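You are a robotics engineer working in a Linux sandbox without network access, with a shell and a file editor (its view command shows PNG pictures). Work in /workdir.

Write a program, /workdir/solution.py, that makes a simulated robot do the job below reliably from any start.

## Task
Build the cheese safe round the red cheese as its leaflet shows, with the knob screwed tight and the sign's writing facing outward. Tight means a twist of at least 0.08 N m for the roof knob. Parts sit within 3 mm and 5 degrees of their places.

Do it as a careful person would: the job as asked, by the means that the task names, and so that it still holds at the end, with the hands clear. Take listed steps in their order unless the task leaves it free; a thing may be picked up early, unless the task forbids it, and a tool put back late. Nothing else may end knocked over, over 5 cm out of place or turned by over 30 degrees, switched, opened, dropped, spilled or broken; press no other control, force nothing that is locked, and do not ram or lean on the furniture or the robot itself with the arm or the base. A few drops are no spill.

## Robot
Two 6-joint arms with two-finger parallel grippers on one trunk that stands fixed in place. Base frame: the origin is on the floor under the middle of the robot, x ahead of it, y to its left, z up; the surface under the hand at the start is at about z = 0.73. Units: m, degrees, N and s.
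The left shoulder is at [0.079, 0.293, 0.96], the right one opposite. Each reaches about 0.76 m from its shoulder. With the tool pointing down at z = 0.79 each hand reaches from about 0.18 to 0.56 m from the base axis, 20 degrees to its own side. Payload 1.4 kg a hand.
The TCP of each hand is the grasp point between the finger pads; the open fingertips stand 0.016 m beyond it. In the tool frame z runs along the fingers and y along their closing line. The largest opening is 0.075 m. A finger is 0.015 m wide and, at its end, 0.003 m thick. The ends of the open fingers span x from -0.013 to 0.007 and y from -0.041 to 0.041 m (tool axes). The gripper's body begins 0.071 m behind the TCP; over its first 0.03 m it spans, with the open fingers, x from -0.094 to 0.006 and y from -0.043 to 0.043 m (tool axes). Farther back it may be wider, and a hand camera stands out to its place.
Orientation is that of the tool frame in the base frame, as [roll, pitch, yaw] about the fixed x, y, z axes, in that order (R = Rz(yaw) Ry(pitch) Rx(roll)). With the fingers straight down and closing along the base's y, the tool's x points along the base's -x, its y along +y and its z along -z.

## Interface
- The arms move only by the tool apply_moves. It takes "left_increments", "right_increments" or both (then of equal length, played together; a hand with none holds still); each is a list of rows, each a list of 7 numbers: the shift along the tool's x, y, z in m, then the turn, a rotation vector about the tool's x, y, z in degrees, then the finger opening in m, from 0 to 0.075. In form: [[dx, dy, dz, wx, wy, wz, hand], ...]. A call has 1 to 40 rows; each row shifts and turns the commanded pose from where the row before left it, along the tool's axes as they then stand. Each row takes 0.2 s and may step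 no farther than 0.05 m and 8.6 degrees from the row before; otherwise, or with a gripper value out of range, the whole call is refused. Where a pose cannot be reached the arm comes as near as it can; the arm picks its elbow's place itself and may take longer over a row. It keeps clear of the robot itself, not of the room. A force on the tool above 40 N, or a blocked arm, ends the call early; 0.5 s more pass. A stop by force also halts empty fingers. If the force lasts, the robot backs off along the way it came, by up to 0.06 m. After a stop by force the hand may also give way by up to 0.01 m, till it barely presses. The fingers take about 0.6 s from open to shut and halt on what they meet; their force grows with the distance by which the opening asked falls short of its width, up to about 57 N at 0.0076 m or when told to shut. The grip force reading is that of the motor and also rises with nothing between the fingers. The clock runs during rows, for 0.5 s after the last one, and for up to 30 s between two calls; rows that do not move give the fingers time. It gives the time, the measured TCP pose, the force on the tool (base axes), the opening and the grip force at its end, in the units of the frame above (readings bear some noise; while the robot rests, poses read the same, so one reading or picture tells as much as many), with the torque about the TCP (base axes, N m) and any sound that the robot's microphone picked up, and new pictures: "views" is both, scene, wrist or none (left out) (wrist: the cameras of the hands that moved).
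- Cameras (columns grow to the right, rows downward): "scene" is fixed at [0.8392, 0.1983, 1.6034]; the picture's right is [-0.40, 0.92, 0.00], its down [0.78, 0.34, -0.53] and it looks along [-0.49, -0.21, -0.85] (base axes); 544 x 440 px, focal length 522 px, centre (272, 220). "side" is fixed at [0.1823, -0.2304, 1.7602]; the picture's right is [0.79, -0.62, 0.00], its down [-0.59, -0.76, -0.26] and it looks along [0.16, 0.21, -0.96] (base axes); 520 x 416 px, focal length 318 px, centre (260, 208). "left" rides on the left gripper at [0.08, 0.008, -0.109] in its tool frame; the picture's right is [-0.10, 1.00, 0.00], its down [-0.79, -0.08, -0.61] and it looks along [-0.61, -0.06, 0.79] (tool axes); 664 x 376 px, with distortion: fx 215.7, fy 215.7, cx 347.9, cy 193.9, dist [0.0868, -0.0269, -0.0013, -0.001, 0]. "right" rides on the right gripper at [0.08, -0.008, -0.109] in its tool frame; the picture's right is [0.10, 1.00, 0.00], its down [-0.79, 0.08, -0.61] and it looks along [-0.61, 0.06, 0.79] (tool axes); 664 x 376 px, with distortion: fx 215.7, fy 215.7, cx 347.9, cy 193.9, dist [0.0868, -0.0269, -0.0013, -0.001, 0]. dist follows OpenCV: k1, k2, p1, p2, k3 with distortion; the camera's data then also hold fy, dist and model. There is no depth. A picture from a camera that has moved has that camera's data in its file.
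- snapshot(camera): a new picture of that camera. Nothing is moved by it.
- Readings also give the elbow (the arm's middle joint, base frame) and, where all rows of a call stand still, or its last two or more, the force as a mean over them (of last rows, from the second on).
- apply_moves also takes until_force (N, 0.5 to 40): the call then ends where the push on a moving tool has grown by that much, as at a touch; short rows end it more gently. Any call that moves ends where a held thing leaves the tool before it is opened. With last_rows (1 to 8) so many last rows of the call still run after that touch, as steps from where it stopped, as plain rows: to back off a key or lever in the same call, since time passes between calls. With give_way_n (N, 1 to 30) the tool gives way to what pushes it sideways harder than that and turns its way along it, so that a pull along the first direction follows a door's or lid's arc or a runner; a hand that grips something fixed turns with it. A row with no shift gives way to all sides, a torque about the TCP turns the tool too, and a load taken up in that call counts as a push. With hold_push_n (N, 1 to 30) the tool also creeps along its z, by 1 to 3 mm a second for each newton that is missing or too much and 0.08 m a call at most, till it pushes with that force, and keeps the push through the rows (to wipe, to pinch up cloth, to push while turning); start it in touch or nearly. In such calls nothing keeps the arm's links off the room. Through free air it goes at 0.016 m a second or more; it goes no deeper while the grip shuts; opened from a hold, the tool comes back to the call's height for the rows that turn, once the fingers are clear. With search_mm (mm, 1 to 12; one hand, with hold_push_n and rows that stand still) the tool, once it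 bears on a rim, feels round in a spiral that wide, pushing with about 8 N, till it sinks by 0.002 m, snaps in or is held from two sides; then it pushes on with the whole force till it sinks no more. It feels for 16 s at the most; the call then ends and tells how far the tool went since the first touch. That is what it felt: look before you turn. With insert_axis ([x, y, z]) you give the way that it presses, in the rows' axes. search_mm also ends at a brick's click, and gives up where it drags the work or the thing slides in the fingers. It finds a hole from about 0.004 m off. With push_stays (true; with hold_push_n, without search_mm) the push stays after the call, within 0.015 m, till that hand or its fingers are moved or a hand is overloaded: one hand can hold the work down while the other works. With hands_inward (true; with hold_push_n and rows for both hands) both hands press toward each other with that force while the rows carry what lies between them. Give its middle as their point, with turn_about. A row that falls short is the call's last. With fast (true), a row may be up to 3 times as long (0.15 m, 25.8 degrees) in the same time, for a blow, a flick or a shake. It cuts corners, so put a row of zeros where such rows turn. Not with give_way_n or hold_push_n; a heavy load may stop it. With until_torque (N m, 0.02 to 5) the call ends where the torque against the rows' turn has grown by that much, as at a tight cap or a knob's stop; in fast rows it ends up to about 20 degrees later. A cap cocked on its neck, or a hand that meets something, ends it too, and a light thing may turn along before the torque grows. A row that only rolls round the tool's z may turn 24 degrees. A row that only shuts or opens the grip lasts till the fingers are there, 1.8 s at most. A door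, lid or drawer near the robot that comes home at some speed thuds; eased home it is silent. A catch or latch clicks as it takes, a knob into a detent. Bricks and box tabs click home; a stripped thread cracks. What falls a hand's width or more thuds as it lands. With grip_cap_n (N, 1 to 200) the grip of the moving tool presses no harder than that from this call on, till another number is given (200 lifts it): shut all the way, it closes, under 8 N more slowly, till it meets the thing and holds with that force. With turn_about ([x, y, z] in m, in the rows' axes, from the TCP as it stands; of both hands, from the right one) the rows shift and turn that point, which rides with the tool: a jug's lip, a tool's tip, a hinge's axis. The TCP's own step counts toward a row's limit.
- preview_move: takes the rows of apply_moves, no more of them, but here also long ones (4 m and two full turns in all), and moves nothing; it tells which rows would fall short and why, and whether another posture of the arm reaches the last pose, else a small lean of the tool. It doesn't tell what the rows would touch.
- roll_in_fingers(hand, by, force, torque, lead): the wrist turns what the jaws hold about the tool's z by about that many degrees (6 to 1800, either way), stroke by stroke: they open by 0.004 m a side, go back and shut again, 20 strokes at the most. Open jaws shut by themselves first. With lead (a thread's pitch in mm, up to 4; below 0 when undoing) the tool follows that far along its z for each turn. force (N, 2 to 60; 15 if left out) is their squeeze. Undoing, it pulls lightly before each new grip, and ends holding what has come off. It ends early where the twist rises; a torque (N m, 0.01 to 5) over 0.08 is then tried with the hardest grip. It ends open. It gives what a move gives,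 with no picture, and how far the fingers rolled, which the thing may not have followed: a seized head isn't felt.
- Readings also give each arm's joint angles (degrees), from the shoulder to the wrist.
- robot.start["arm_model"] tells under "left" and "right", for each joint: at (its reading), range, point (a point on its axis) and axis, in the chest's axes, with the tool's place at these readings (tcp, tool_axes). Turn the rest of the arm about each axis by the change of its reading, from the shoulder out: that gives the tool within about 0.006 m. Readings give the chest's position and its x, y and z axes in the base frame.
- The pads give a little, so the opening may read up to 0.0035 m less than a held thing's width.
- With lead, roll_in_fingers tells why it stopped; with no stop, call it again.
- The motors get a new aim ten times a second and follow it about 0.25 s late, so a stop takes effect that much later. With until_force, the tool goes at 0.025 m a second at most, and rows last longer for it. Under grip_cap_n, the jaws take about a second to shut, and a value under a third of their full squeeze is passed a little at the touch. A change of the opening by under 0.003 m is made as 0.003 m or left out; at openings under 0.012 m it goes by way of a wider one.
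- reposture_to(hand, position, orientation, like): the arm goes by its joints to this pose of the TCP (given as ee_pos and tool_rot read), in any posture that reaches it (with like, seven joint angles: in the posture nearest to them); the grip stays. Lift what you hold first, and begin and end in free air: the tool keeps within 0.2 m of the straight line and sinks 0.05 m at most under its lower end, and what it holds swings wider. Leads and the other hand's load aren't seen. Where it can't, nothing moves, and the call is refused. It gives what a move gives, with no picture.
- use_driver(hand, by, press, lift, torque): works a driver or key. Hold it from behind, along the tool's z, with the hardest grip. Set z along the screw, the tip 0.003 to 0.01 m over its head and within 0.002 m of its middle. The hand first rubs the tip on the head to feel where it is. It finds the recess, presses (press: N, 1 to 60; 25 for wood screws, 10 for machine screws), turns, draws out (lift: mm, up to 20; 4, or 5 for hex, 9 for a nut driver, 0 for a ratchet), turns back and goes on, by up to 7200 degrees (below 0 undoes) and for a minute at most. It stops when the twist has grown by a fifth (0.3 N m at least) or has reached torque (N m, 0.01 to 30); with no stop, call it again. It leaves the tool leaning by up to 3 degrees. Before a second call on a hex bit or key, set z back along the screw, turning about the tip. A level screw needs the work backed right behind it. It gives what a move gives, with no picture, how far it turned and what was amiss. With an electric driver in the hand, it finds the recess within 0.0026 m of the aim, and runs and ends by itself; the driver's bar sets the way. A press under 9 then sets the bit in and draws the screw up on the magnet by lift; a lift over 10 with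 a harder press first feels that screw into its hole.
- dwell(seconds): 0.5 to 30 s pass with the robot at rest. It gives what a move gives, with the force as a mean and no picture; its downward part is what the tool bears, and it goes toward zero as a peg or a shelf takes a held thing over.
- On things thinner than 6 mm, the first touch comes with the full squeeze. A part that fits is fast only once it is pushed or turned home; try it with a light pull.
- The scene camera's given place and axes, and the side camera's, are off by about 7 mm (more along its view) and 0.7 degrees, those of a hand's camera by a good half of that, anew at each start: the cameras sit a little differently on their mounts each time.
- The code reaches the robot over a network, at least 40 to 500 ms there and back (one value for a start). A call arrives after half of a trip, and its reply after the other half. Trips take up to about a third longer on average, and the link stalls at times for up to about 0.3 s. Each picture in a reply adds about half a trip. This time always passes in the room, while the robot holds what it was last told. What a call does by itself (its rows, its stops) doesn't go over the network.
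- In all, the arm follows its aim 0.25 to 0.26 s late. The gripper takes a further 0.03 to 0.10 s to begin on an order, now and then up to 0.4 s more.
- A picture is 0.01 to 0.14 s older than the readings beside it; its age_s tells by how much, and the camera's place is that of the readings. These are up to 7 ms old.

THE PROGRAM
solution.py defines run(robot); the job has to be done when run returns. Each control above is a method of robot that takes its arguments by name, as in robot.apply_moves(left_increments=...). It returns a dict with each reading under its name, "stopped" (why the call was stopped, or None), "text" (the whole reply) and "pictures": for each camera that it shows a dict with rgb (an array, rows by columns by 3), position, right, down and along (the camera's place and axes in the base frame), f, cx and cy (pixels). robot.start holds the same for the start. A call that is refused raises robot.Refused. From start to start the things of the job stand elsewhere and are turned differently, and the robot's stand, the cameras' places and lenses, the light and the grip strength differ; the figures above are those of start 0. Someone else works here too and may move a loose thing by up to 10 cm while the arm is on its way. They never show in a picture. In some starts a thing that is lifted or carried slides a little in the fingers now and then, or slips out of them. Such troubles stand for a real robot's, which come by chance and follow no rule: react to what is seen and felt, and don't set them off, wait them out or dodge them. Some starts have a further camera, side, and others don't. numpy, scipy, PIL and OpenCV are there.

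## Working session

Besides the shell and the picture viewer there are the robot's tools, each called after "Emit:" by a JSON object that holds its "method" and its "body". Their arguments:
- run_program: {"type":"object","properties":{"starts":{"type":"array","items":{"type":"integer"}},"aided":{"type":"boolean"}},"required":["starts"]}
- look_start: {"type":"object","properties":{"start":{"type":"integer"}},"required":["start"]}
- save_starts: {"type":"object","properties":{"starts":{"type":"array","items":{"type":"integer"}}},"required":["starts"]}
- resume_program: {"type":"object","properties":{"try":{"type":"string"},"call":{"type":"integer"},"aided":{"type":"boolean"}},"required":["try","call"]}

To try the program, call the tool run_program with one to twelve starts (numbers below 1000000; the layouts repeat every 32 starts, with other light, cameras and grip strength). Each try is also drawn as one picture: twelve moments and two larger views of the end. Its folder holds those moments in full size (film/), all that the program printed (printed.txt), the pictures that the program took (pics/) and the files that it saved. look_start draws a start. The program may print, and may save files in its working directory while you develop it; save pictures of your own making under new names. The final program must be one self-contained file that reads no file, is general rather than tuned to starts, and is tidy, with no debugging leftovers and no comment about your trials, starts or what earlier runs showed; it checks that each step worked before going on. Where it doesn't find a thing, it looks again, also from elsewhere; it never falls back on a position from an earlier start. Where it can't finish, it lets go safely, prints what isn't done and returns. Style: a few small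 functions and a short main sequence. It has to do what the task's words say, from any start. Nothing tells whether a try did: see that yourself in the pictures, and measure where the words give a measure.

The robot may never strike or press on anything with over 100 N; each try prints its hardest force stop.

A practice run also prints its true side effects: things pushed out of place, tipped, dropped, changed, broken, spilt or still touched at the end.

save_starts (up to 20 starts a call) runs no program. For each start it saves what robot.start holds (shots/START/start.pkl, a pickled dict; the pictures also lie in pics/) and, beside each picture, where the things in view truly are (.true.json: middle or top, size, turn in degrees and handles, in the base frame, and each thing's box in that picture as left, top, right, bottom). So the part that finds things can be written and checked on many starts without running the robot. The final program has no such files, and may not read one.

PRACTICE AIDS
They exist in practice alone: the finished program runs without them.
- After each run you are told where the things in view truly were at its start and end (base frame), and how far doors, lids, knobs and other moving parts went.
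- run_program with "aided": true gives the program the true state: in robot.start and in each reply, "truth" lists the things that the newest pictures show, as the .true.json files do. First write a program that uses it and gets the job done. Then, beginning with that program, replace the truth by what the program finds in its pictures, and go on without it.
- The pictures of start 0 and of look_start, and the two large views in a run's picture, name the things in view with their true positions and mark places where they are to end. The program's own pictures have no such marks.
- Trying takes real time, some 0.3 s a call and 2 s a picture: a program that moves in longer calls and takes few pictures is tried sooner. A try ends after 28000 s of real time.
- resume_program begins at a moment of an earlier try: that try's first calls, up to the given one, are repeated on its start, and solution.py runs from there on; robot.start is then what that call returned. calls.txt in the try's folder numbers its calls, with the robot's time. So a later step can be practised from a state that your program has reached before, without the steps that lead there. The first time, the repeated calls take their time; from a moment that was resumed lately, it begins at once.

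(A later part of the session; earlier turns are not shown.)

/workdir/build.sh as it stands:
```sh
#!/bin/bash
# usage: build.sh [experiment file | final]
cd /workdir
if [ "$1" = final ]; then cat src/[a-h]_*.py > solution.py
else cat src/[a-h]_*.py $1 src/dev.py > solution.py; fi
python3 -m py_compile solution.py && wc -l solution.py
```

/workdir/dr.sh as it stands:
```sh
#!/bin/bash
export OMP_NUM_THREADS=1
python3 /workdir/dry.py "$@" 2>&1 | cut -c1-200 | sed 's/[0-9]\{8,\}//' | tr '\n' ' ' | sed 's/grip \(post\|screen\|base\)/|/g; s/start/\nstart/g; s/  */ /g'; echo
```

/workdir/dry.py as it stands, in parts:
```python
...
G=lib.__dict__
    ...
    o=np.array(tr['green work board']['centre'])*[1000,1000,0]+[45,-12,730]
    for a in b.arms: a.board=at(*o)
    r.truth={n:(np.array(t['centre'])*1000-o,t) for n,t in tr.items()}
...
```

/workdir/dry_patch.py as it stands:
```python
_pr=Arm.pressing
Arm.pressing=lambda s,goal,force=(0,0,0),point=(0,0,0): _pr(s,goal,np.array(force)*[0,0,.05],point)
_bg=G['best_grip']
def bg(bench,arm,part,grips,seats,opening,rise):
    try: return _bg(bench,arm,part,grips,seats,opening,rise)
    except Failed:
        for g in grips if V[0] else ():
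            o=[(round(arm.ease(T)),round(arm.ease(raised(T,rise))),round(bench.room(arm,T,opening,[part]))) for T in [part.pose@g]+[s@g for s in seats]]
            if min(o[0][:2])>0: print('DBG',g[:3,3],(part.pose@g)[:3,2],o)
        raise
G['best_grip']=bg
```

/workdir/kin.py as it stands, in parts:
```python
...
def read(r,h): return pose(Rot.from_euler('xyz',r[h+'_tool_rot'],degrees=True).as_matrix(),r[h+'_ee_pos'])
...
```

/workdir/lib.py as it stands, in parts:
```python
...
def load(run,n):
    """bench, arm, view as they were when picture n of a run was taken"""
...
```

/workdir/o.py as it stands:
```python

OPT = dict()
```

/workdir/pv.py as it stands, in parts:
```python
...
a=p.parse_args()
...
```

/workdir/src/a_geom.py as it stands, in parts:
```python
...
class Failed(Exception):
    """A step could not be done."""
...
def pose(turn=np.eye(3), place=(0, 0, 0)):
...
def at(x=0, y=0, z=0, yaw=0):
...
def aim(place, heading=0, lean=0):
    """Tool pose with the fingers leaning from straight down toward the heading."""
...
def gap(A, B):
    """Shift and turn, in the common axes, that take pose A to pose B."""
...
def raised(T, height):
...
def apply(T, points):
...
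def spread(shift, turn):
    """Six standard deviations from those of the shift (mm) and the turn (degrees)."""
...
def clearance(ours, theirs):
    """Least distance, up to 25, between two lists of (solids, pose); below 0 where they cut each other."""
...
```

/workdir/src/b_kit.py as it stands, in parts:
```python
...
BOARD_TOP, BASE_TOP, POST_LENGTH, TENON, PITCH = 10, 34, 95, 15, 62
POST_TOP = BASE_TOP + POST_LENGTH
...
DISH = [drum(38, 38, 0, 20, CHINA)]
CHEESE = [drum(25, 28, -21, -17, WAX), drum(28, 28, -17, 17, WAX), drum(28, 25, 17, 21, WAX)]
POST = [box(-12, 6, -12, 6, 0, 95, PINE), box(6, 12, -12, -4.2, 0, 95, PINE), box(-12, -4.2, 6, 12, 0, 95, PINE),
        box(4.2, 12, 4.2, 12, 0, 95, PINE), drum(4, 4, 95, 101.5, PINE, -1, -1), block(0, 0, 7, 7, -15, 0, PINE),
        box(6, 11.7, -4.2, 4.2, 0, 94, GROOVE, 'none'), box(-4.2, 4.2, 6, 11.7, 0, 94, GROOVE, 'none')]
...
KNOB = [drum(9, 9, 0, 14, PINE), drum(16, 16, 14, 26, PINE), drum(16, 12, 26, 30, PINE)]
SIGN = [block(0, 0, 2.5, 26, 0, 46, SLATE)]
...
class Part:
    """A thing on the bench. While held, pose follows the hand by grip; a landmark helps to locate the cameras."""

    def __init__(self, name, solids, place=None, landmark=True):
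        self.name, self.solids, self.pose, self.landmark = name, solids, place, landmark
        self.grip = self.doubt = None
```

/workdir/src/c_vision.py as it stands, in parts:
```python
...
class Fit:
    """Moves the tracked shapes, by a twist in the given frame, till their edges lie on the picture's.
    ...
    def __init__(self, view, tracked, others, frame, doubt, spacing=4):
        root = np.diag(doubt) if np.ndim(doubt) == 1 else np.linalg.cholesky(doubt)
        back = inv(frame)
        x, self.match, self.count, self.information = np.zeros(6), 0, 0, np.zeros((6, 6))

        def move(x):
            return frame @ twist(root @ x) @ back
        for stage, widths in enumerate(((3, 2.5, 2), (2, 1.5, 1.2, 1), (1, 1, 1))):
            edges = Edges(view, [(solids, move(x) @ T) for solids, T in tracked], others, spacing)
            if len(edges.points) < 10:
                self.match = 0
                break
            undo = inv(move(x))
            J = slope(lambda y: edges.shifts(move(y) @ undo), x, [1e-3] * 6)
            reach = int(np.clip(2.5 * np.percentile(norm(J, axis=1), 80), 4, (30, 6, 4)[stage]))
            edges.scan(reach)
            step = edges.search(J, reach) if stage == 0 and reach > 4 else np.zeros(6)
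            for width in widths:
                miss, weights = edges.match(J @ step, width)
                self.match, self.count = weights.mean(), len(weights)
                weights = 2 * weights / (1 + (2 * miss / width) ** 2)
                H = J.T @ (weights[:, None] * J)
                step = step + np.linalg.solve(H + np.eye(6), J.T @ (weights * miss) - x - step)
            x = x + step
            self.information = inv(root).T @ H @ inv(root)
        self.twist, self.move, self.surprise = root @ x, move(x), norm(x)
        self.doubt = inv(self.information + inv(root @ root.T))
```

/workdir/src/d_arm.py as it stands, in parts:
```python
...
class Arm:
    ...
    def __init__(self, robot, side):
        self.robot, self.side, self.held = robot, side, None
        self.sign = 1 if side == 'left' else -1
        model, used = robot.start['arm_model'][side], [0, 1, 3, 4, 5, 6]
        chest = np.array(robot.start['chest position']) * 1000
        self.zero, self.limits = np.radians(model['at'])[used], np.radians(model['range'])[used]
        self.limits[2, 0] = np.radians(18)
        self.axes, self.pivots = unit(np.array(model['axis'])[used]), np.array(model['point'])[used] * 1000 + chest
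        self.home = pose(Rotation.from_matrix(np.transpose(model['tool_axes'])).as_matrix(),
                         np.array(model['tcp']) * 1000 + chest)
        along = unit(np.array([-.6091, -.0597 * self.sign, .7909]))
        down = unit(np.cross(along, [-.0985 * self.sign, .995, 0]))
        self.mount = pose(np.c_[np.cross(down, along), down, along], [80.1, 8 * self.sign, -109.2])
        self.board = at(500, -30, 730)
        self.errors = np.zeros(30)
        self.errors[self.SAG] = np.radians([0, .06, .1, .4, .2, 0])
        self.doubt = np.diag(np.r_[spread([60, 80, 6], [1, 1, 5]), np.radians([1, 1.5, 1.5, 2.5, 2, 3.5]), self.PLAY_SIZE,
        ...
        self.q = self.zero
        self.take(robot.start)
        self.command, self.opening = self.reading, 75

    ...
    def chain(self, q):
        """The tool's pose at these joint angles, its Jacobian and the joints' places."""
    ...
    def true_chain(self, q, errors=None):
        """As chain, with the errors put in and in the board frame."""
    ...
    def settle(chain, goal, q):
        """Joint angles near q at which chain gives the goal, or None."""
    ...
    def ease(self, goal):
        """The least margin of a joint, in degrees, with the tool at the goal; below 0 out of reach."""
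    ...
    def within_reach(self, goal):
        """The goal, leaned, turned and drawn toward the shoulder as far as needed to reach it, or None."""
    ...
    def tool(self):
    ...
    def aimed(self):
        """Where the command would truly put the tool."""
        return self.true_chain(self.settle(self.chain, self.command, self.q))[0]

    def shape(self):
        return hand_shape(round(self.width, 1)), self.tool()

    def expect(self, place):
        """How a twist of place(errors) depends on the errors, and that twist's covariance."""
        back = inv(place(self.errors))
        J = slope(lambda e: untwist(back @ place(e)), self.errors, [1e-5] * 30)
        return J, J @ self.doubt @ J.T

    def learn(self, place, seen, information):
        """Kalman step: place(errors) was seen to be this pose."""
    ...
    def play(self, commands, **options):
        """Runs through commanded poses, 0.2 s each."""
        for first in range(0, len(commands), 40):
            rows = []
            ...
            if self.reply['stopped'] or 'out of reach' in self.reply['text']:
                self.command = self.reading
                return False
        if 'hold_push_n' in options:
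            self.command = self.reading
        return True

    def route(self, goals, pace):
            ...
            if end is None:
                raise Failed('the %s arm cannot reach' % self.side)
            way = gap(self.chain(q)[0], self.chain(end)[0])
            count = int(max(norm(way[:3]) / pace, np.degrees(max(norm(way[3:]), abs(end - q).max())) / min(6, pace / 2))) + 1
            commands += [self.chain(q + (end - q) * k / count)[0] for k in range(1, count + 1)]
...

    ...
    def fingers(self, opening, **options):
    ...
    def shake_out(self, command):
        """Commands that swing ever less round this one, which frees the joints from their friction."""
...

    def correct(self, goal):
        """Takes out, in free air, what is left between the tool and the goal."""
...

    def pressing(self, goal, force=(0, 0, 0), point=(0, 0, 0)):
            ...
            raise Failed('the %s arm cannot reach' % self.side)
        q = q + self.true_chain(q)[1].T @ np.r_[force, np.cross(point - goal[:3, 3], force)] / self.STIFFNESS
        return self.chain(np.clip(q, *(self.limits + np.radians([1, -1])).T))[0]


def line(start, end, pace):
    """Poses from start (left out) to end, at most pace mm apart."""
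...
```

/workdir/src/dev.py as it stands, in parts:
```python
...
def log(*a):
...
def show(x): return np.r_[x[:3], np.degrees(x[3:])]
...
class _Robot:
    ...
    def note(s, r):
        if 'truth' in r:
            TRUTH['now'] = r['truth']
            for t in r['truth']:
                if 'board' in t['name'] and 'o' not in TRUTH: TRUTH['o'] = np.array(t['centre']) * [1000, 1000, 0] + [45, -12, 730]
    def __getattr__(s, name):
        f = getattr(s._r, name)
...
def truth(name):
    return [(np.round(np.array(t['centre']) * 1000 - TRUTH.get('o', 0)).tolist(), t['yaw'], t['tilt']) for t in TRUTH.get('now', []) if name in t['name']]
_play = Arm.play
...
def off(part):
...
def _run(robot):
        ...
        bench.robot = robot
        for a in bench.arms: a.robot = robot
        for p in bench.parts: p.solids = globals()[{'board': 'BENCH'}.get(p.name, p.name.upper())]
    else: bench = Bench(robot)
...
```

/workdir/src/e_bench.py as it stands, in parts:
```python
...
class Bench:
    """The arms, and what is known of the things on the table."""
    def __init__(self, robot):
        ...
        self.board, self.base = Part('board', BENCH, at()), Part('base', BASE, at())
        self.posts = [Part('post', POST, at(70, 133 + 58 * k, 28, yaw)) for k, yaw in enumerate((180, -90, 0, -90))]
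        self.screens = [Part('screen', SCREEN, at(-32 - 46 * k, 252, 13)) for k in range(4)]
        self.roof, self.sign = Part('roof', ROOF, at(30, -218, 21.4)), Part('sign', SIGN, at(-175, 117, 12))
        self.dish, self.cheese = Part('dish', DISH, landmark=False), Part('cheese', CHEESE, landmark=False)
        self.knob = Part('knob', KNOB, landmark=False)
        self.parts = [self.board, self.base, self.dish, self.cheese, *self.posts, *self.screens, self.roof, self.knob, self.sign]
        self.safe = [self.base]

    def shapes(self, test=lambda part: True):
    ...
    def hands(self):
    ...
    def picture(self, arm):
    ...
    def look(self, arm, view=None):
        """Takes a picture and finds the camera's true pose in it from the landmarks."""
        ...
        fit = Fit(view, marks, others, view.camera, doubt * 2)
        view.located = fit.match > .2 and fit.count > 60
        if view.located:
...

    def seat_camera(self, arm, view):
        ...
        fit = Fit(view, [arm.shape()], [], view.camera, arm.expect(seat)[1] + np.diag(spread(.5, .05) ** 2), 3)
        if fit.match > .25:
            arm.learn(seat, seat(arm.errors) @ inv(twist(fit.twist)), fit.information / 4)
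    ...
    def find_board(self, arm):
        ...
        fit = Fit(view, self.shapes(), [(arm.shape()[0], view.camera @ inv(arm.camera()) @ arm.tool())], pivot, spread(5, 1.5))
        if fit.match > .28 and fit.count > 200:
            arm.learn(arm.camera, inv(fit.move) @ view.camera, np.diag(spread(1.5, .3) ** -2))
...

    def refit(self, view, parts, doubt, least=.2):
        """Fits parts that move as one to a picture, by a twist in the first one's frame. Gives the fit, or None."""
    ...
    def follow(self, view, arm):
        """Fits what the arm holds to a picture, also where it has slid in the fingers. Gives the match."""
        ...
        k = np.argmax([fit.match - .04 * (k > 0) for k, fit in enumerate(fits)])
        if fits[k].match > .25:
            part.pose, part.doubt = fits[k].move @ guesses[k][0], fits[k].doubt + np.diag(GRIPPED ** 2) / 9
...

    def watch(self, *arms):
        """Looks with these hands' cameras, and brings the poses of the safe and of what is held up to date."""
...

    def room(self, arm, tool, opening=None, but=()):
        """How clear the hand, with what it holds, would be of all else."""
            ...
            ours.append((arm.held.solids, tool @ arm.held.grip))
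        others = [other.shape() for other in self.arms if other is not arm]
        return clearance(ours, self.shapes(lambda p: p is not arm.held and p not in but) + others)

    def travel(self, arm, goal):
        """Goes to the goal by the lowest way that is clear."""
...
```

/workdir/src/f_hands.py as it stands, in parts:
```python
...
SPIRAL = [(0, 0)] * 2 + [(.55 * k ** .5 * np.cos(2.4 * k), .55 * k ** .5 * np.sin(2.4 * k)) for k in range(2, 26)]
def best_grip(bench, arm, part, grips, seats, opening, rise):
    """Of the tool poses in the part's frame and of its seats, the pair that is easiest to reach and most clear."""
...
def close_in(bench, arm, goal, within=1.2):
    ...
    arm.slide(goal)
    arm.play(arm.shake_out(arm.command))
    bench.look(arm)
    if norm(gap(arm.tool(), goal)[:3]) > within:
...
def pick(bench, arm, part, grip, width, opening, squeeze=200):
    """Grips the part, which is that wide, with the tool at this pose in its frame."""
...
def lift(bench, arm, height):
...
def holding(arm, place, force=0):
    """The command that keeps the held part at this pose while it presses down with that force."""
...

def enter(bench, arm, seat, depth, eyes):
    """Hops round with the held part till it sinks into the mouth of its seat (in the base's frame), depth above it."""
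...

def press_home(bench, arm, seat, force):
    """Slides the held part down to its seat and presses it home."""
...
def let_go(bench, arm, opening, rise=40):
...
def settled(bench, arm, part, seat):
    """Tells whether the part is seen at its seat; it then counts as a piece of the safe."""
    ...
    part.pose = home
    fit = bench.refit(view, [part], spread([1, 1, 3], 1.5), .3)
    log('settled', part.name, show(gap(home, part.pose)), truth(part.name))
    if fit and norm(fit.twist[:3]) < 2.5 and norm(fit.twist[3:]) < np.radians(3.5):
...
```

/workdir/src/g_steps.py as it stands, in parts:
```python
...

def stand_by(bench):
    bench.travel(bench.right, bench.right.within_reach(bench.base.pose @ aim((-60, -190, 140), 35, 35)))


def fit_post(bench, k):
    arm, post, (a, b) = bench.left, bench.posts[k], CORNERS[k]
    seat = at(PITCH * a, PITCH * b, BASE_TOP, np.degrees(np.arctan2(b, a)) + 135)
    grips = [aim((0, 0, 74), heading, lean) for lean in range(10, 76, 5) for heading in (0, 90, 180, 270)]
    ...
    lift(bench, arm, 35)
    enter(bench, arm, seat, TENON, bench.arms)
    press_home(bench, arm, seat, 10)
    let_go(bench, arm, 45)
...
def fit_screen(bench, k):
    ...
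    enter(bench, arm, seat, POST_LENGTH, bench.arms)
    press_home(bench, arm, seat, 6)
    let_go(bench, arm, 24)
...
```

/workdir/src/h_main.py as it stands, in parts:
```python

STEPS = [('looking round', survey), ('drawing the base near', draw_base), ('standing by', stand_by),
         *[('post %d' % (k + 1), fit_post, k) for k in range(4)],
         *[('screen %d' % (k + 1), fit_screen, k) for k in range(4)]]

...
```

View /workdir/runs/016_start7/film.png

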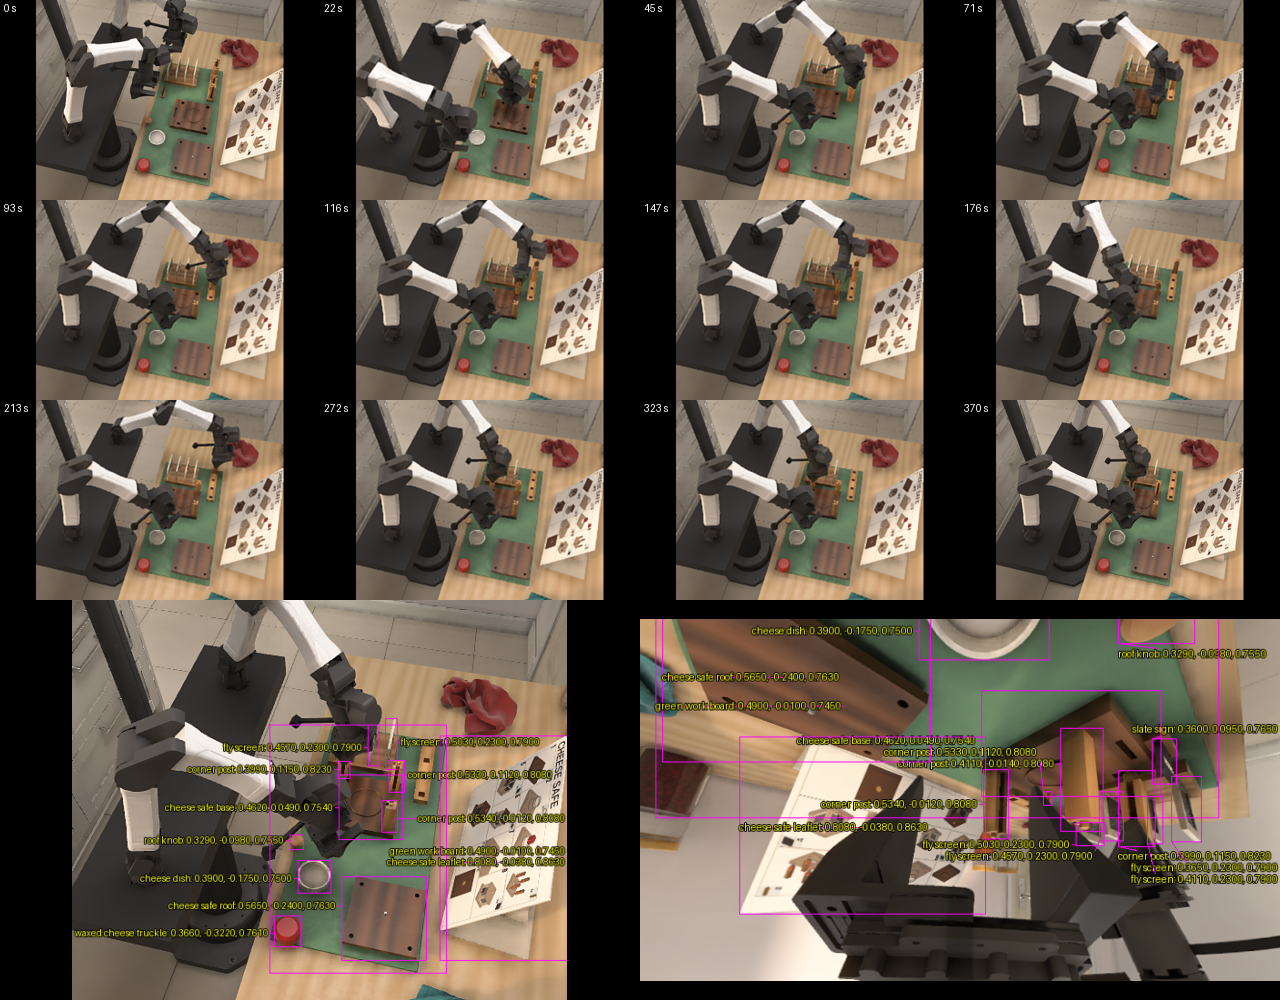

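```bash
cd /workdir; grep -h "^\[\(6[23]\)\]" runs/016_start7/dev.log | cut -c1-120;  grep -h "^\[\(11[78]\)\]" runs/016_start21/dev.log | cut -c1-120; python3 pv.py 016_start7 21 33 34 -c 1 -s 1.6 -r 60,0,664,260; cp v/a.png v/b.png; python3 pv.py 016_start21 39 43 44 -c 1 -s 1.6 -r 60,0,664,260; python3 -c "
import cv2,numpy as np
cv2.imwrite('v/a.png',np.hstack([cv2.imread('v/b.png'),cv2.imread('v/a.png')]))"
```

```text
[62] left 6 rows  tool [ -1.24 132.14 147.91] lag [-0.18 -0.47 -4.63] F [-0.3  0.2 -0.8] w 45.1 t 146.5
[63] picture 21 left
[63]    fit 21 look m 0.35 n 546 s 1.1 [-0.3   0.08 -0.93 -0.16  0.11  0.19] sd [0.16 0.2  0.12 0.06 0.04 0.05]
[63]    fit 21 refit:base m 0.31 n 406 s 0.5 [-0.8  -0.4   0.01  0.    0.01  0.15] sd [0.11 0.15 0.09 0.05 0.05 0.1 ]
[63]    fit 21 refit:post m 0.27 n 183 s 0.5 [ 0.07  0.12 -0.65 -0.46 -0.08 -0.38] sd [0.29 0.81 0.49 0.65 0.19 0.71]
[63] settled post [0. 0. 0. 0. 0. 0.] [([70.0, 307.0, 72.0], -90.0, 0), ([70.0, 249.0, 72.0], 0.0, 0), ([-2.0, 134.0, 78
[63] the post is not seated
[63] ===== post 3 call 63 real 132
[63] grip post [ 0.  0. 74.] lean 35 head -0 1 merit 32
[117] left 6 rows  tool [-97.45  97.59 147.2 ] lag [-1.68  0.13 -4.49] F [-0.5 -0.1 -2.1] w 45.2 t 276.5
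[118] picture 39 left
[118]    fit 39 look m 0.46 n 1192 s 1.1 [ 0.37 -0.04 -0.82 -0.06 -0.3   0.03] sd [0.21 0.19 0.09 0.05 0.04 0.02]
[118]    fit 39 refit:base m 0.48 n 817 s 1.3 [-0.48  0.02  0.03  0.03 -0.05  0.65] sd [0.09 0.09 0.09 0.04 0.04 0.06]
[118]    fit 39 refit:post m 0.23 n 154 s 0.9 [-0.49  0.66 -0.36 -0.32 -0.08 -0.26] sd [0.35 0.56 1.05 0.39 0.23 0.91]
[118] settled post [0. 0. 0. 0. 0. 0.] [([-97.0, 98.0, 78.0], -89.0, 0), ([-94.0, -26.0, 78.0], 2.0, 0), ([27.0, 101.0, 
[118] the post is not seated
[118] ===== screen 1 call 118 real 340
[118] grip screen [ 0.  0. 88.] lean 35 head -90 -88 merit 32
```

View /workdir/v/a.png

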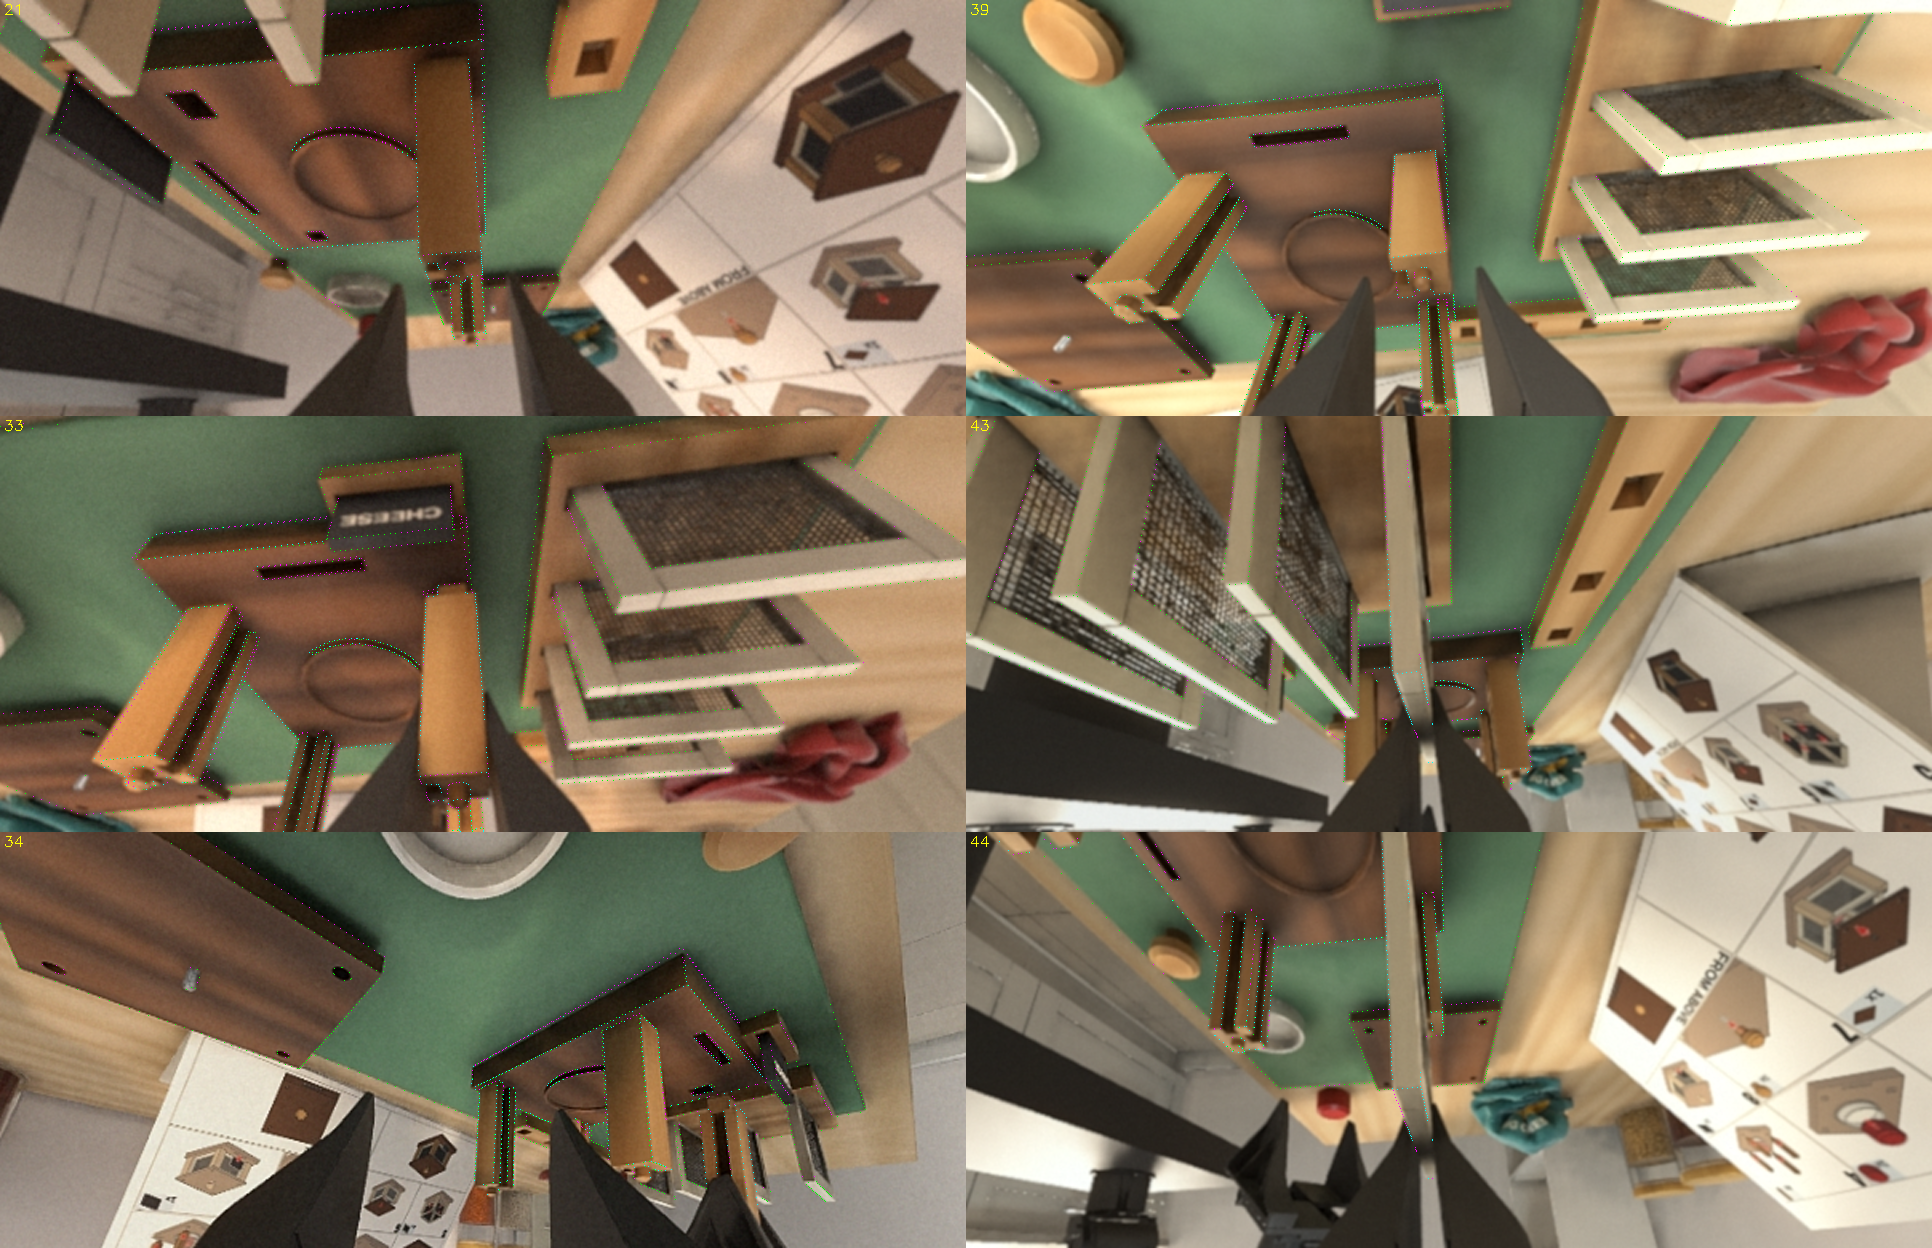

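```bash
cd /workdir; export OMP_NUM_THREADS=1; python3 - <<'E'
s=open('src/c_vision.py').read()
s=s.replace("self.match, self.count = weights.mean(), len(weights)","self.match, self.count = np.minimum(weights / .4, 1).mean(), len(weights)")
open('src/c_vision.py','w').write(s)

s=open('src/b_kit.py').read()
s=s.replace('''    def __init__(self, name, solids, place=None, landmark=True):
        self.name, self.solids, self.pose, self.landmark = name, solids, place, landmark
''','''    def __init__(self, name, solids, place=None, weight=0):
        self.name, self.solids, self.pose, self.weight = name, solids, place, weight
        self.landmark = place is not None
''')
open('src/b_kit.py','w').write(s)

s=open('src/d_arm.py').read()
s=s.replace('''                self.command = self.reading
                return False
        if 'hold_push_n' in options:
            self.command = self.reading
        return True
''','''                self.command, self.in_step = self.reading, False
                return False
        return True
''')
s=s.replace("self.command, self.opening = self.reading, 75","self.command, self.in_step, self.opening = self.reading, True, 75")
s=s.replace('''        """Where the command would truly put the tool."""
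        return self.true_chain(self.settle(self.chain, self.command, self.q))[0]
''','''        """Where the command would truly put the tool."""
        q = self.settle(self.chain, self.command, self.q)
        return self.true_chain(q - self.bend(q))[0]

    def bend(self, q, force=(0, 0, 0), point=(0, 0, 0)):
        """How far the soft joints must be commanded beyond q to bear the load and push with this force at that point."""
        T, J, _ = self.true_chain(q)
        wrench = np.r_[force, np.cross(point - T[:3, 3], force)]
        if self.held:
            lifting = [0, 0, self.held.weight]
            wrench = wrench + np.r_[lifting, np.cross(T[:3, :3] @ self.held.grip[:3, 3], lifting)]
        return J.T @ wrench / self.STIFFNESS
''')
s=s.replace('''                raise Failed('the %s arm cannot reach' % self.side)
            way = gap(self.chain(q)[0], self.chain(end)[0])''','''                raise Failed('the %s arm cannot reach' % self.side)
            end = end + self.bend(end)
            way = gap(self.chain(q)[0], self.chain(end)[0])''')
s=s.replace('''        q = q + self.true_chain(q)[1].T @ np.r_[force, np.cross(point - goal[:3, 3], force)] / self.STIFFNESS
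        return self.chain(np.clip(q, *(self.limits + np.radians([1, -1])).T))[0]''','''        return self.chain(np.clip(q + self.bend(q, force, point), *(self.limits + np.radians([1, -1])).T))[0]''')
s=s.replace('''    def correct(self, goal):''','''    def steady(self):
        """Comes to rest at the command, in free air; after a stop this tells where the robot's command lies."""
        self.play(self.shake_out(self.command))
        expected = self.chain(self.q + self.bend(self.q))[0]
        if not self.in_step or norm(gap(self.command, expected)[:3]) > 3:
            self.command, self.in_step = expected, True

    def correct(self, goal):''')
open('src/d_arm.py','w').write(s)

s=open('src/e_bench.py').read()
s=s.replace("Part('post', POST, at(70, 133 + 58 * k, 28, yaw))","Part('post', POST, at(70, 133 + 58 * k, 28, yaw), .3)")
s=s.replace("at(-32 - 46 * k, 252, 13))","at(-32 - 46 * k, 252, 13), .2)")
s=s.replace("at(30, -218, 21.4)), Part('sign', SIGN, at(-175, 117, 12))","at(30, -218, 21.4), 1.8), Part('sign', SIGN, at(-175, 117, 12), .3)")
s=s.replace('''        self.dish, self.cheese = Part('dish', DISH, landmark=False), Part('cheese', CHEESE, landmark=False)
        self.knob = Part('knob', KNOB, landmark=False)
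''','''        self.dish, self.cheese = Part('dish', DISH, weight=.6), Part('cheese', CHEESE, weight=1)
        self.knob = Part('knob', KNOB, weight=.1)
''')
s=s.replace("fit.match > .2 and fit.count > 60","fit.match > .3 and fit.count > 60").replace("if fit.match > .25:","if fit.match > .35:").replace("fit.match > .28 and","fit.match > .42 and")
s=s.replace("doubt, least=.2)","doubt, least=.3)").replace("fits[k].match > .25","fits[k].match > .33")
i=s.index('    def watch(');j=s.index('    def room(')
s=s[:i]+'''    def watch(self, arm, both=False):
        """Brings the poses of the safe and of what the arm holds up to date, by its own camera or by both."""
        view = self.look(arm)
        self.refit(view, self.safe, spread([.7, .7, .1], [.05, .05, .3]))
        match = self.follow(view, arm)
        if both:
            view = self.look(self.right if arm is self.left else self.left)
            others = self.shapes(lambda p: p not in self.safe) + self.hands()
            fit = Fit(view, self.shapes(lambda p: p in self.safe), others, self.base.pose, spread(1, .3), 2.5)
            if fit.match > .3:
                view.camera = inv(fit.move) @ view.camera
                match = max(match, self.follow(view, arm))
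        return match

'''+s[j:]
s=s.replace('''        others = [other.shape() for other in self.arms if other is not arm]
        return clearance(ours, self.shapes(lambda p: p is not arm.held and p not in but) + others)''','''        others = [other.shape() for other in self.arms if other is not arm]
        return clearance(ours, self.shapes(lambda p: p is not arm.held and p not in but) + others)''')
open('src/e_bench.py','w').write(s)

s=open('src/f_hands.py').read()
s=s.replace("""    arm.play(arm.shake_out(arm.command))
    bench.look(arm)""","""    arm.steady()
    bench.look(arm)""")
i=s.index('def enter(');j=s.index('def press_home(')
s=s[:i]+'''def enter(bench, arm, seat, depth, sunk=3):
    """Hops round with the held part till it sinks into the mouth of its seat (in the base's frame), depth above it."""
    part = arm.held
    bench.travel(arm, raised(bench.base.pose @ seat, depth + 14) @ inv(part.grip))
    for k, (x, y) in enumerate(SPIRAL):
        if k % 3 == 0:
            arm.play(line(arm.command, holding(arm, raised(bench.base.pose @ seat, depth + 11)), 8))
            arm.steady()
            bench.watch(arm, both=True)
        mouth = bench.base.pose @ at(x, y, depth) @ seat
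        top, low, end = holding(arm, raised(mouth, 11)), holding(arm, raised(mouth, -3)), holding(arm, raised(mouth, -3), 1.5)
        arm.play(line(arm.command, top, 8) + arm.shake_out(top) + line(top, low, 3) + line(low, end, 4))
        log('hop', k, show(gap(mouth, part.pose)))
        if part.pose[2, 3] > mouth[2, 3] - sunk:
            circle = [holding(arm, at(3.5 * np.cos(a), 3.5 * np.sin(a), -3) @ mouth, 1) for a in np.arange(0, 10, .8)]
            arm.play(circle + [end])
            log('hop stirred', k, show(gap(mouth, part.pose)))
        if part.pose[2, 3] < mouth[2, 3] - sunk:
            return
    raise Failed('the %s does not go in' % part.name)


'''+s[j:]
s=s.replace("spread([1, 1, 3], 1.5), .3)","spread([1, 1, 3], 1.5), .35)")
s=s.replace("log('settled', part.name, show(gap(home, part.pose)), truth(part.name))","log('settled', part.name, fit and fit.match, show(gap(home, part.pose)), off(part))")
open('src/f_hands.py','w').write(s)

s=open('src/g_steps.py').read()
s=s.replace('''def stand_by(bench):
    bench.travel(bench.right, bench.right.within_reach(bench.base.pose @ aim((-60, -190, 140), 35, 35)))
''','''def stand_by(bench, arm):
    """Puts the idle hand where its camera sees the safe from the side."""
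    arm.opening = 75
    bench.travel(arm, arm.within_reach(bench.base.pose @ aim((-40, 225 * arm.sign, 150), -30 * arm.sign, 35)))
''')
s=s.replace(", bench.arms)",")").replace("press_home(bench, arm, seat, 10)","press_home(bench, arm, seat, 6)")
s=s.replace("    seat = at(PITCH * a, PITCH * b, BASE_TOP","    if k == 0: stand_by(bench, bench.right)\n    seat = at(PITCH * a, PITCH * b, BASE_TOP")
s+='''

def fit_roof(bench):
    arm, roof, seat = bench.right, bench.roof, at(z=POST_TOP)
    stand_by(bench, bench.left)
    grips = [aim((0, 0, 20.5), heading, lean) @ at(z=-11) for lean in range(5, 51, 5) for heading in (20, 40, 0)]
    grip, _ = best_grip(bench, arm, roof, grips, [bench.base.pose @ seat], 24, 30)
    pick(bench, arm, roof, grip, 3.5, 24)
    lift(bench, arm, 20)
    enter(bench, arm, seat, 6.5)
    press_home(bench, arm, seat, 5)
    let_go(bench, arm, 24)
    if not settled(bench, arm, roof, seat):
        log('the roof is not seated'); roof.landmark = True; bench.safe.append(roof)


def sweep(arm, place):
    """The grip's lean and the widest run of headings, clockwise, at which the arm reaches this place."""
    best = 0, []
    for lean in range(10, 46, 5):
        run = [h for h in range(60, -125, -5) if arm.ease(aim(place, h, lean)) > 8]
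        run = max(np.split(run, np.flatnonzero(np.diff(run) < -5) + 1), key=len)
        if len(run) > len(best[1]) + 1:
            best = lean, run
    return best


def fit_knob(bench):
    arm, knob, seat = bench.left, bench.knob, at(z=POST_TOP + 12)
    stand_by(bench, bench.right)
    locate(bench, knob)
    lean, run = sweep(arm, apply(bench.base.pose @ seat, [0, 0, 45]))
    log('grip sweep', lean, run[0], run[-1])
    grips = [aim((0, 0, 24), heading, lean) for heading in range(0, 360, 20)]
    grip, _ = best_grip(bench, arm, knob, grips, [knob.pose], 55, 40)
    pick(bench, arm, knob, grip, 31, 55, 20)
    knob.pose = knob.pose @ at(yaw=np.degrees(np.arctan2(-grip[0, 1], grip[1, 1])))
    knob.grip = inv(arm.tool()) @ knob.pose
    lift(bench, arm, 30)
    place = apply(bench.base.pose, seat[:3, 3])
    bench.travel(arm, at(*place, run[0]) @ at(z=26) @ inv(knob.grip))
    for _ in range(2):
        arm.play(line(arm.command, holding(arm, at(*apply(bench.base.pose, seat[:3, 3]), run[0]) @ at(z=22)), 8))
        arm.steady()
        bench.watch(arm, both=True)
    place = apply(bench.base.pose, seat[:3, 3])
    top, low, end = [holding(arm, at(*place, run[0]) @ at(z=z), f) for z, f in ((22, 0), (9, 0), (9, 2.5))]
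    arm.play(line(arm.command, top, 8) + arm.shake_out(top) + line(top, low, 3) + line(low, end, 4))
    log('hop knob', show(gap(at(*place, run[0]), knob.pose)), off(knob))
    bench.watch(arm, both=True)
    height = 9
    for stroke in range(3):
        arm.play([holding(arm, at(*place, h) @ at(z=height), 2.5) for h in run])
        log('hop stroke', show(gap(at(*place, run[-1]), knob.pose)), off(knob))
        bench.watch(arm, both=True)
        height = knob.pose[2, 3] - place[2]
        arm.play(line(arm.command, holding(arm, at(*place, run[-1]) @ at(z=height), -1.2), 4))
        log('hop pulled', show(gap(at(*place, run[-1]), knob.pose)), off(knob))
        arm.play(line(arm.command, holding(arm, at(*place, run[-1]) @ at(z=height)), 4))
        arm.fingers(50)
        arm.play([holding(arm, at(*place, h) @ at(z=height)) for h in run[::-1]])
        arm.fingers(0)
    let_go(bench, arm, 55)


def fit_sign(bench):
    arm, sign, seat = bench.left, bench.sign, at(-89, 0, 22)
    grips = [aim((0, 0, 36), 0, lean) for lean in range(35, 71, 5)]
    grip, _ = best_grip(bench, arm, sign, grips, [bench.base.pose @ seat], 70, 30)
    pick(bench, arm, sign, grip, 51, 70)
    lift(bench, arm, 30)
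    enter(bench, arm, seat, 12)
    press_home(bench, arm, seat, 6)
    let_go(bench, arm, 70, 15)
    settled(bench, arm, sign, seat)
'''
open('src/g_steps.py','w').write(s)
s=open('src/h_main.py').read()
s=s.replace(" ('standing by', stand_by),","").replace("fit_screen, k) for k in range(4)]]","fit_screen, k) for k in range(4)],\n         ('roof', fit_roof), ('knob', fit_knob), ('sign', fit_sign)]")
open('src/h_main.py','w').write(s)
s=open('src/dev.py').read()
s=s.replace("        for a in bench.arms: a.robot = robot\n","""        for a in bench.arms: a.robot = robot; a.in_step = getattr(a, 'in_step', True)
        for p, f in zip(bench.parts, Bench(_Start(OPT['resume'])).parts): p.weight = f.weight
""")
s+='''
class _Start:
    def __init__(s, _): s.start = _pickle.load(open('/workdir/shots/0/start.pkl', 'rb'))
def locate(bench, part):
    bench.picture(bench.left); bench.picture(bench.right)
    c, yaw, tilt = truth(part.name if part.name != 'cheese' else 'truckle')[0]
    part.pose = at(c[0], c[1], c[2] - {'knob': 15, 'dish': 10, 'cheese': 0}[part.name])
'''
s=s.replace("            TRUTH['now'] = r['truth']\n","""            TRUTH['now'] = r['truth']
            for t in r['truth']:
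                if t['name'] in ('roof knob', 'cheese dish', 'waxed cheese truckle'): TRUTH[t['name']] = t
""")
s=s.replace("for t in TRUTH.get('now', []) if name in t['name']]","for t in TRUTH.get('now', []) + [TRUTH[k] for k in ('roof knob', 'cheese dish', 'waxed cheese truckle') if k in TRUTH] if {'cheese': 'truckle', 'roof': 'safe roof'}.get(name, name) in t['name']]")
open('src/dev.py','w').write(s)
E
cat >> dry_patch.py <<'E'
def locate(bench,part):
    c,t=bench.robot.truth[{'knob':'roof knob','dish':'cheese dish','cheese':'waxed cheese truckle'}[part.name]]
    part.pose = at(c[0], c[1], c[2] - {'knob': 15, 'dish': 10, 'cheese': 0}[part.name])
G['locate']=locate; G['off']=lambda p:''
Bench.watch=lambda b,a,both=False:(look(b,a),both and look(b,a),1)[2]
E
sed -i 's/\\(post\\|screen\\|base\\)/\\(post\\|screen\\|base\\)[^|]*merit/' dr.sh; sed -i 's/\[^|\]\*merit/ [^m]*merit/' dr.sh; ./dr.sh 7 16 24 & ./dr.sh 21 5; wait
```

```text
start 21 [485. 28. 730.] drag 35 | 36 | 32 FAILED post 1 the post does not go in sim 275 s, 25 pictures, cpu 8 s 
start 5 [535. 28. 730.] drag 80 | 36 | 32 FAILED post 1 the post does not go in sim 275 s, 25 pictures, cpu 5 s 

start 7 [535. -22. 730.] drag 90 | 36 | 31 FAILED post 1 the post does not go in sim 276 s, 25 pictures, cpu 6 s 
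start 16 [ 535. -122. 730.] drag 90 | 31 | 30 FAILED post 1 the post does not go in sim 281 s, 25 pictures, cpu 5 s 
start 24 [ 435. -122. 730.] drag 90 | 36 | 32 FAILED post 1 the post does not go in sim 278 s, 25 pictures, cpu 5 s 
```

```bash
cd /workdir; export OMP_NUM_THREADS=1; sed -i 's/    for a in b.arms: a.board=at(\*o)/    for a in b.arms: a.board=at(*o)\n    for p in b.parts: p.weight=0/' dry.py; sed -i 's/\[0,0,.05\]/[0,0,.2]/' dry_patch.py; ./dr.sh 7 16 24 & ./dr.sh 21 5; wait
```

```text
start 21 [485. 28. 730.] drag 35 | 36 | 32 | 32 | 32 | 35 | 30 | 34 | 34 | 34 grip roof [-4. -2. 30.] lean 25 head 20 20 merit 34 grip sweep 15 45 -110 grip knob [ 0. 0. 24.] lean 15 head -100 -100 merit 29 grip sign [ 0. 0. 36.] lean 55 head -0 -0 merit 26 sim 437 s, 89 pictures, cpu 25 s 
start 5 [535. 28. 730.] drag 80 | 36 | 32 | 32 | 32 | 34 | 26 | 34 | 34 | 34 grip roof [-4. -4. 30.] lean 30 head 40 40 merit 33 grip sweep 25 55 -105 grip knob [ 0. 0. 24.] lean 25 head -60 -60 merit 18 grip sign [ 0. 0. 36.] lean 55 head -0 -0 merit 26 sim 437 s, 89 pictures, cpu 27 s 

start 7 [535. -22. 730.] drag 90 | 36 | 31 | 32 | 32 | 34 | 31 | 34 | 34 | 34 grip roof [-4. -2. 30.] lean 25 head 20 20 merit 34 grip sweep 25 45 -105 grip knob [ 0. 0. 24.] lean 25 head -100 -100 merit 28 FAILED knob no clear way for the left arm sim 321 s, 66 pictures, cpu 27 s 
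start 16 [ 535. -122. 730.] drag 90 | 31 | 30 | 32 | 32 | 34 | 29 | 31 | 34 | 34 grip roof [-3. -1. 31.] lean 15 head 20 20 merit 34 grip sweep 45 25 -105 grip knob [ 0. 0. 24.] lean 45 head -0 -0 merit 17 FAILED knob the left arm cannot reach sim 408 s, 82 pictures, cpu 31 s 
start 24 [ 435. -122. 730.] drag 90 | 36 | 32 | 32 | 35 | 35 | 33 | 32 | 34 | 34 grip roof [-1. -0. 31.] lean 5 head 20 20 merit 36 grip sweep 15 25 -120 grip knob [ 0. 0. 24.] lean 15 head -100 -100 merit 29 grip sign [ 0. 0. 36.] lean 60 head -0 -0 merit 21 sim 430 s, 89 pictures, cpu 26 s 
```

```bash
cd /workdir; cat > res.sh <<'E'
#!/bin/bash
# res.sh run step [last step] : build for resuming; prints the call
d=$(ls -d /workdir/runs/$1*); f=$d/ck_${2// /_}.pkl
echo -e "\nOPT = dict(resume='$f', first='$2', last='$3')" > /workdir/o.py
/workdir/build.sh o.py; grep "===== $2 call" $d/dev.log; basename $d
E
chmod +x res.sh; ./res.sh 016_start21 "screen 4"
```

```text
1138 solution.py
[184] ===== screen 4 call 184 real 648
016_start21
```

Emit:
{"method": "resume_program", "body": {"try": "016_start21", "call": 184, "aided": true}}

```text
start 21: the program ran to its end; ended at 569 s after 66 calls; force stops 0; side effects: safe knob is still touched; picture: runs/017_start21/film.png
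truly, at the start (base frame, m): corner post middle [0.555, 0.335, 0.802], turned -90.0 degrees; corner post middle [0.555, 0.277, 0.802], turned 0.0 degrees; corner post middle [0.555, 0.219, 0.802], turned -90.0 degrees; corner post middle [0.555, 0.161, 0.802], turned -180.0 degrees; fly screen middle [0.315, 0.28, 0.79], turned -90.0 degrees; fly screen middle [0.361, 0.28, 0.79], turned -90.0 degrees; fly screen middle [0.407, 0.28, 0.79], turned -90.0 degrees; fly screen middle [0.453, 0.28, 0.79], turned -90.0 degrees; cheese dish middle [0.34, -0.125, 0.75], turned -90.0 degrees; waxed cheese truckle middle [0.351, -0.331, 0.751], turned -100.0 degrees; cheese safe roof middle [0.515, -0.19, 0.763], turned -90.0 degrees; slate sign middle [0.31, 0.145, 0.765], turned -90.0 degrees; roof knob middle [0.318, -0.024, 0.755], turned -90.0 degrees; cheese safe base middle [0.475, 0.028, 0.754], turned -90.0 degrees; green work board middle [0.44, 0.04, 0.745], turned -90.0 degrees
truly, at the end (base frame, m): corner post middle [0.388, 0.126, 0.808], turned -89.0 degrees; corner post middle [0.391, 0.002, 0.808], turned 1.0 degrees; corner post middle [0.512, 0.129, 0.808], turned -179.0 degrees; corner post middle [0.515, 0.005, 0.808], turned 91.0 degrees; fly screen middle [0.389, 0.064, 0.811], turned -89.0 degrees; fly screen middle [0.449, 0.128, 0.811], turned 1.0 degrees; fly screen middle [0.452, 0.004, 0.811], turned 2.0 degrees; fly screen middle [0.514, 0.068, 0.811], turned -88.0 degrees; cheese dish middle [0.34, -0.125, 0.75], turned -90.0 degrees; waxed cheese truckle middle [0.351, -0.331, 0.751], turned -100.0 degrees; cheese safe roof middle [0.452, 0.065, 0.871], turned -88.0 degrees; slate sign middle [0.31, 0.145, 0.765], turned -90.0 degrees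; roof knob middle [0.448, 0.063, 0.922], turned 70.0 degrees; cheese safe base middle [0.441, 0.065, 0.754], turned -89.0 degrees; green work board middle [0.44, 0.04, 0.745], turned -90.0 degrees; cheese safe leaflet middle [0.776, 0.005, 0.863], turned -76.0 degrees
y", line 1081, in _p
    ok = _play(self, commands, **o)
  File "solution.py", line 527, in play
    self.take(self.robot.apply_moves(**{self.side + '_increments': rows}, **options))
              ~~~~~~~~~~~~~~~~~~~~~~^^^^^^^^^^^^^^^^^^^^^^^^^^^^^^^^^^^^^^^^^^^^^^^^
  File "solution.py", line 1071, in g
    r = f(**k); _CALL[0] += 1; s.note(r)
           ~~~~~~~~~~~~^^
Refused: row 37 steps farther than a row can; nothing moved
```

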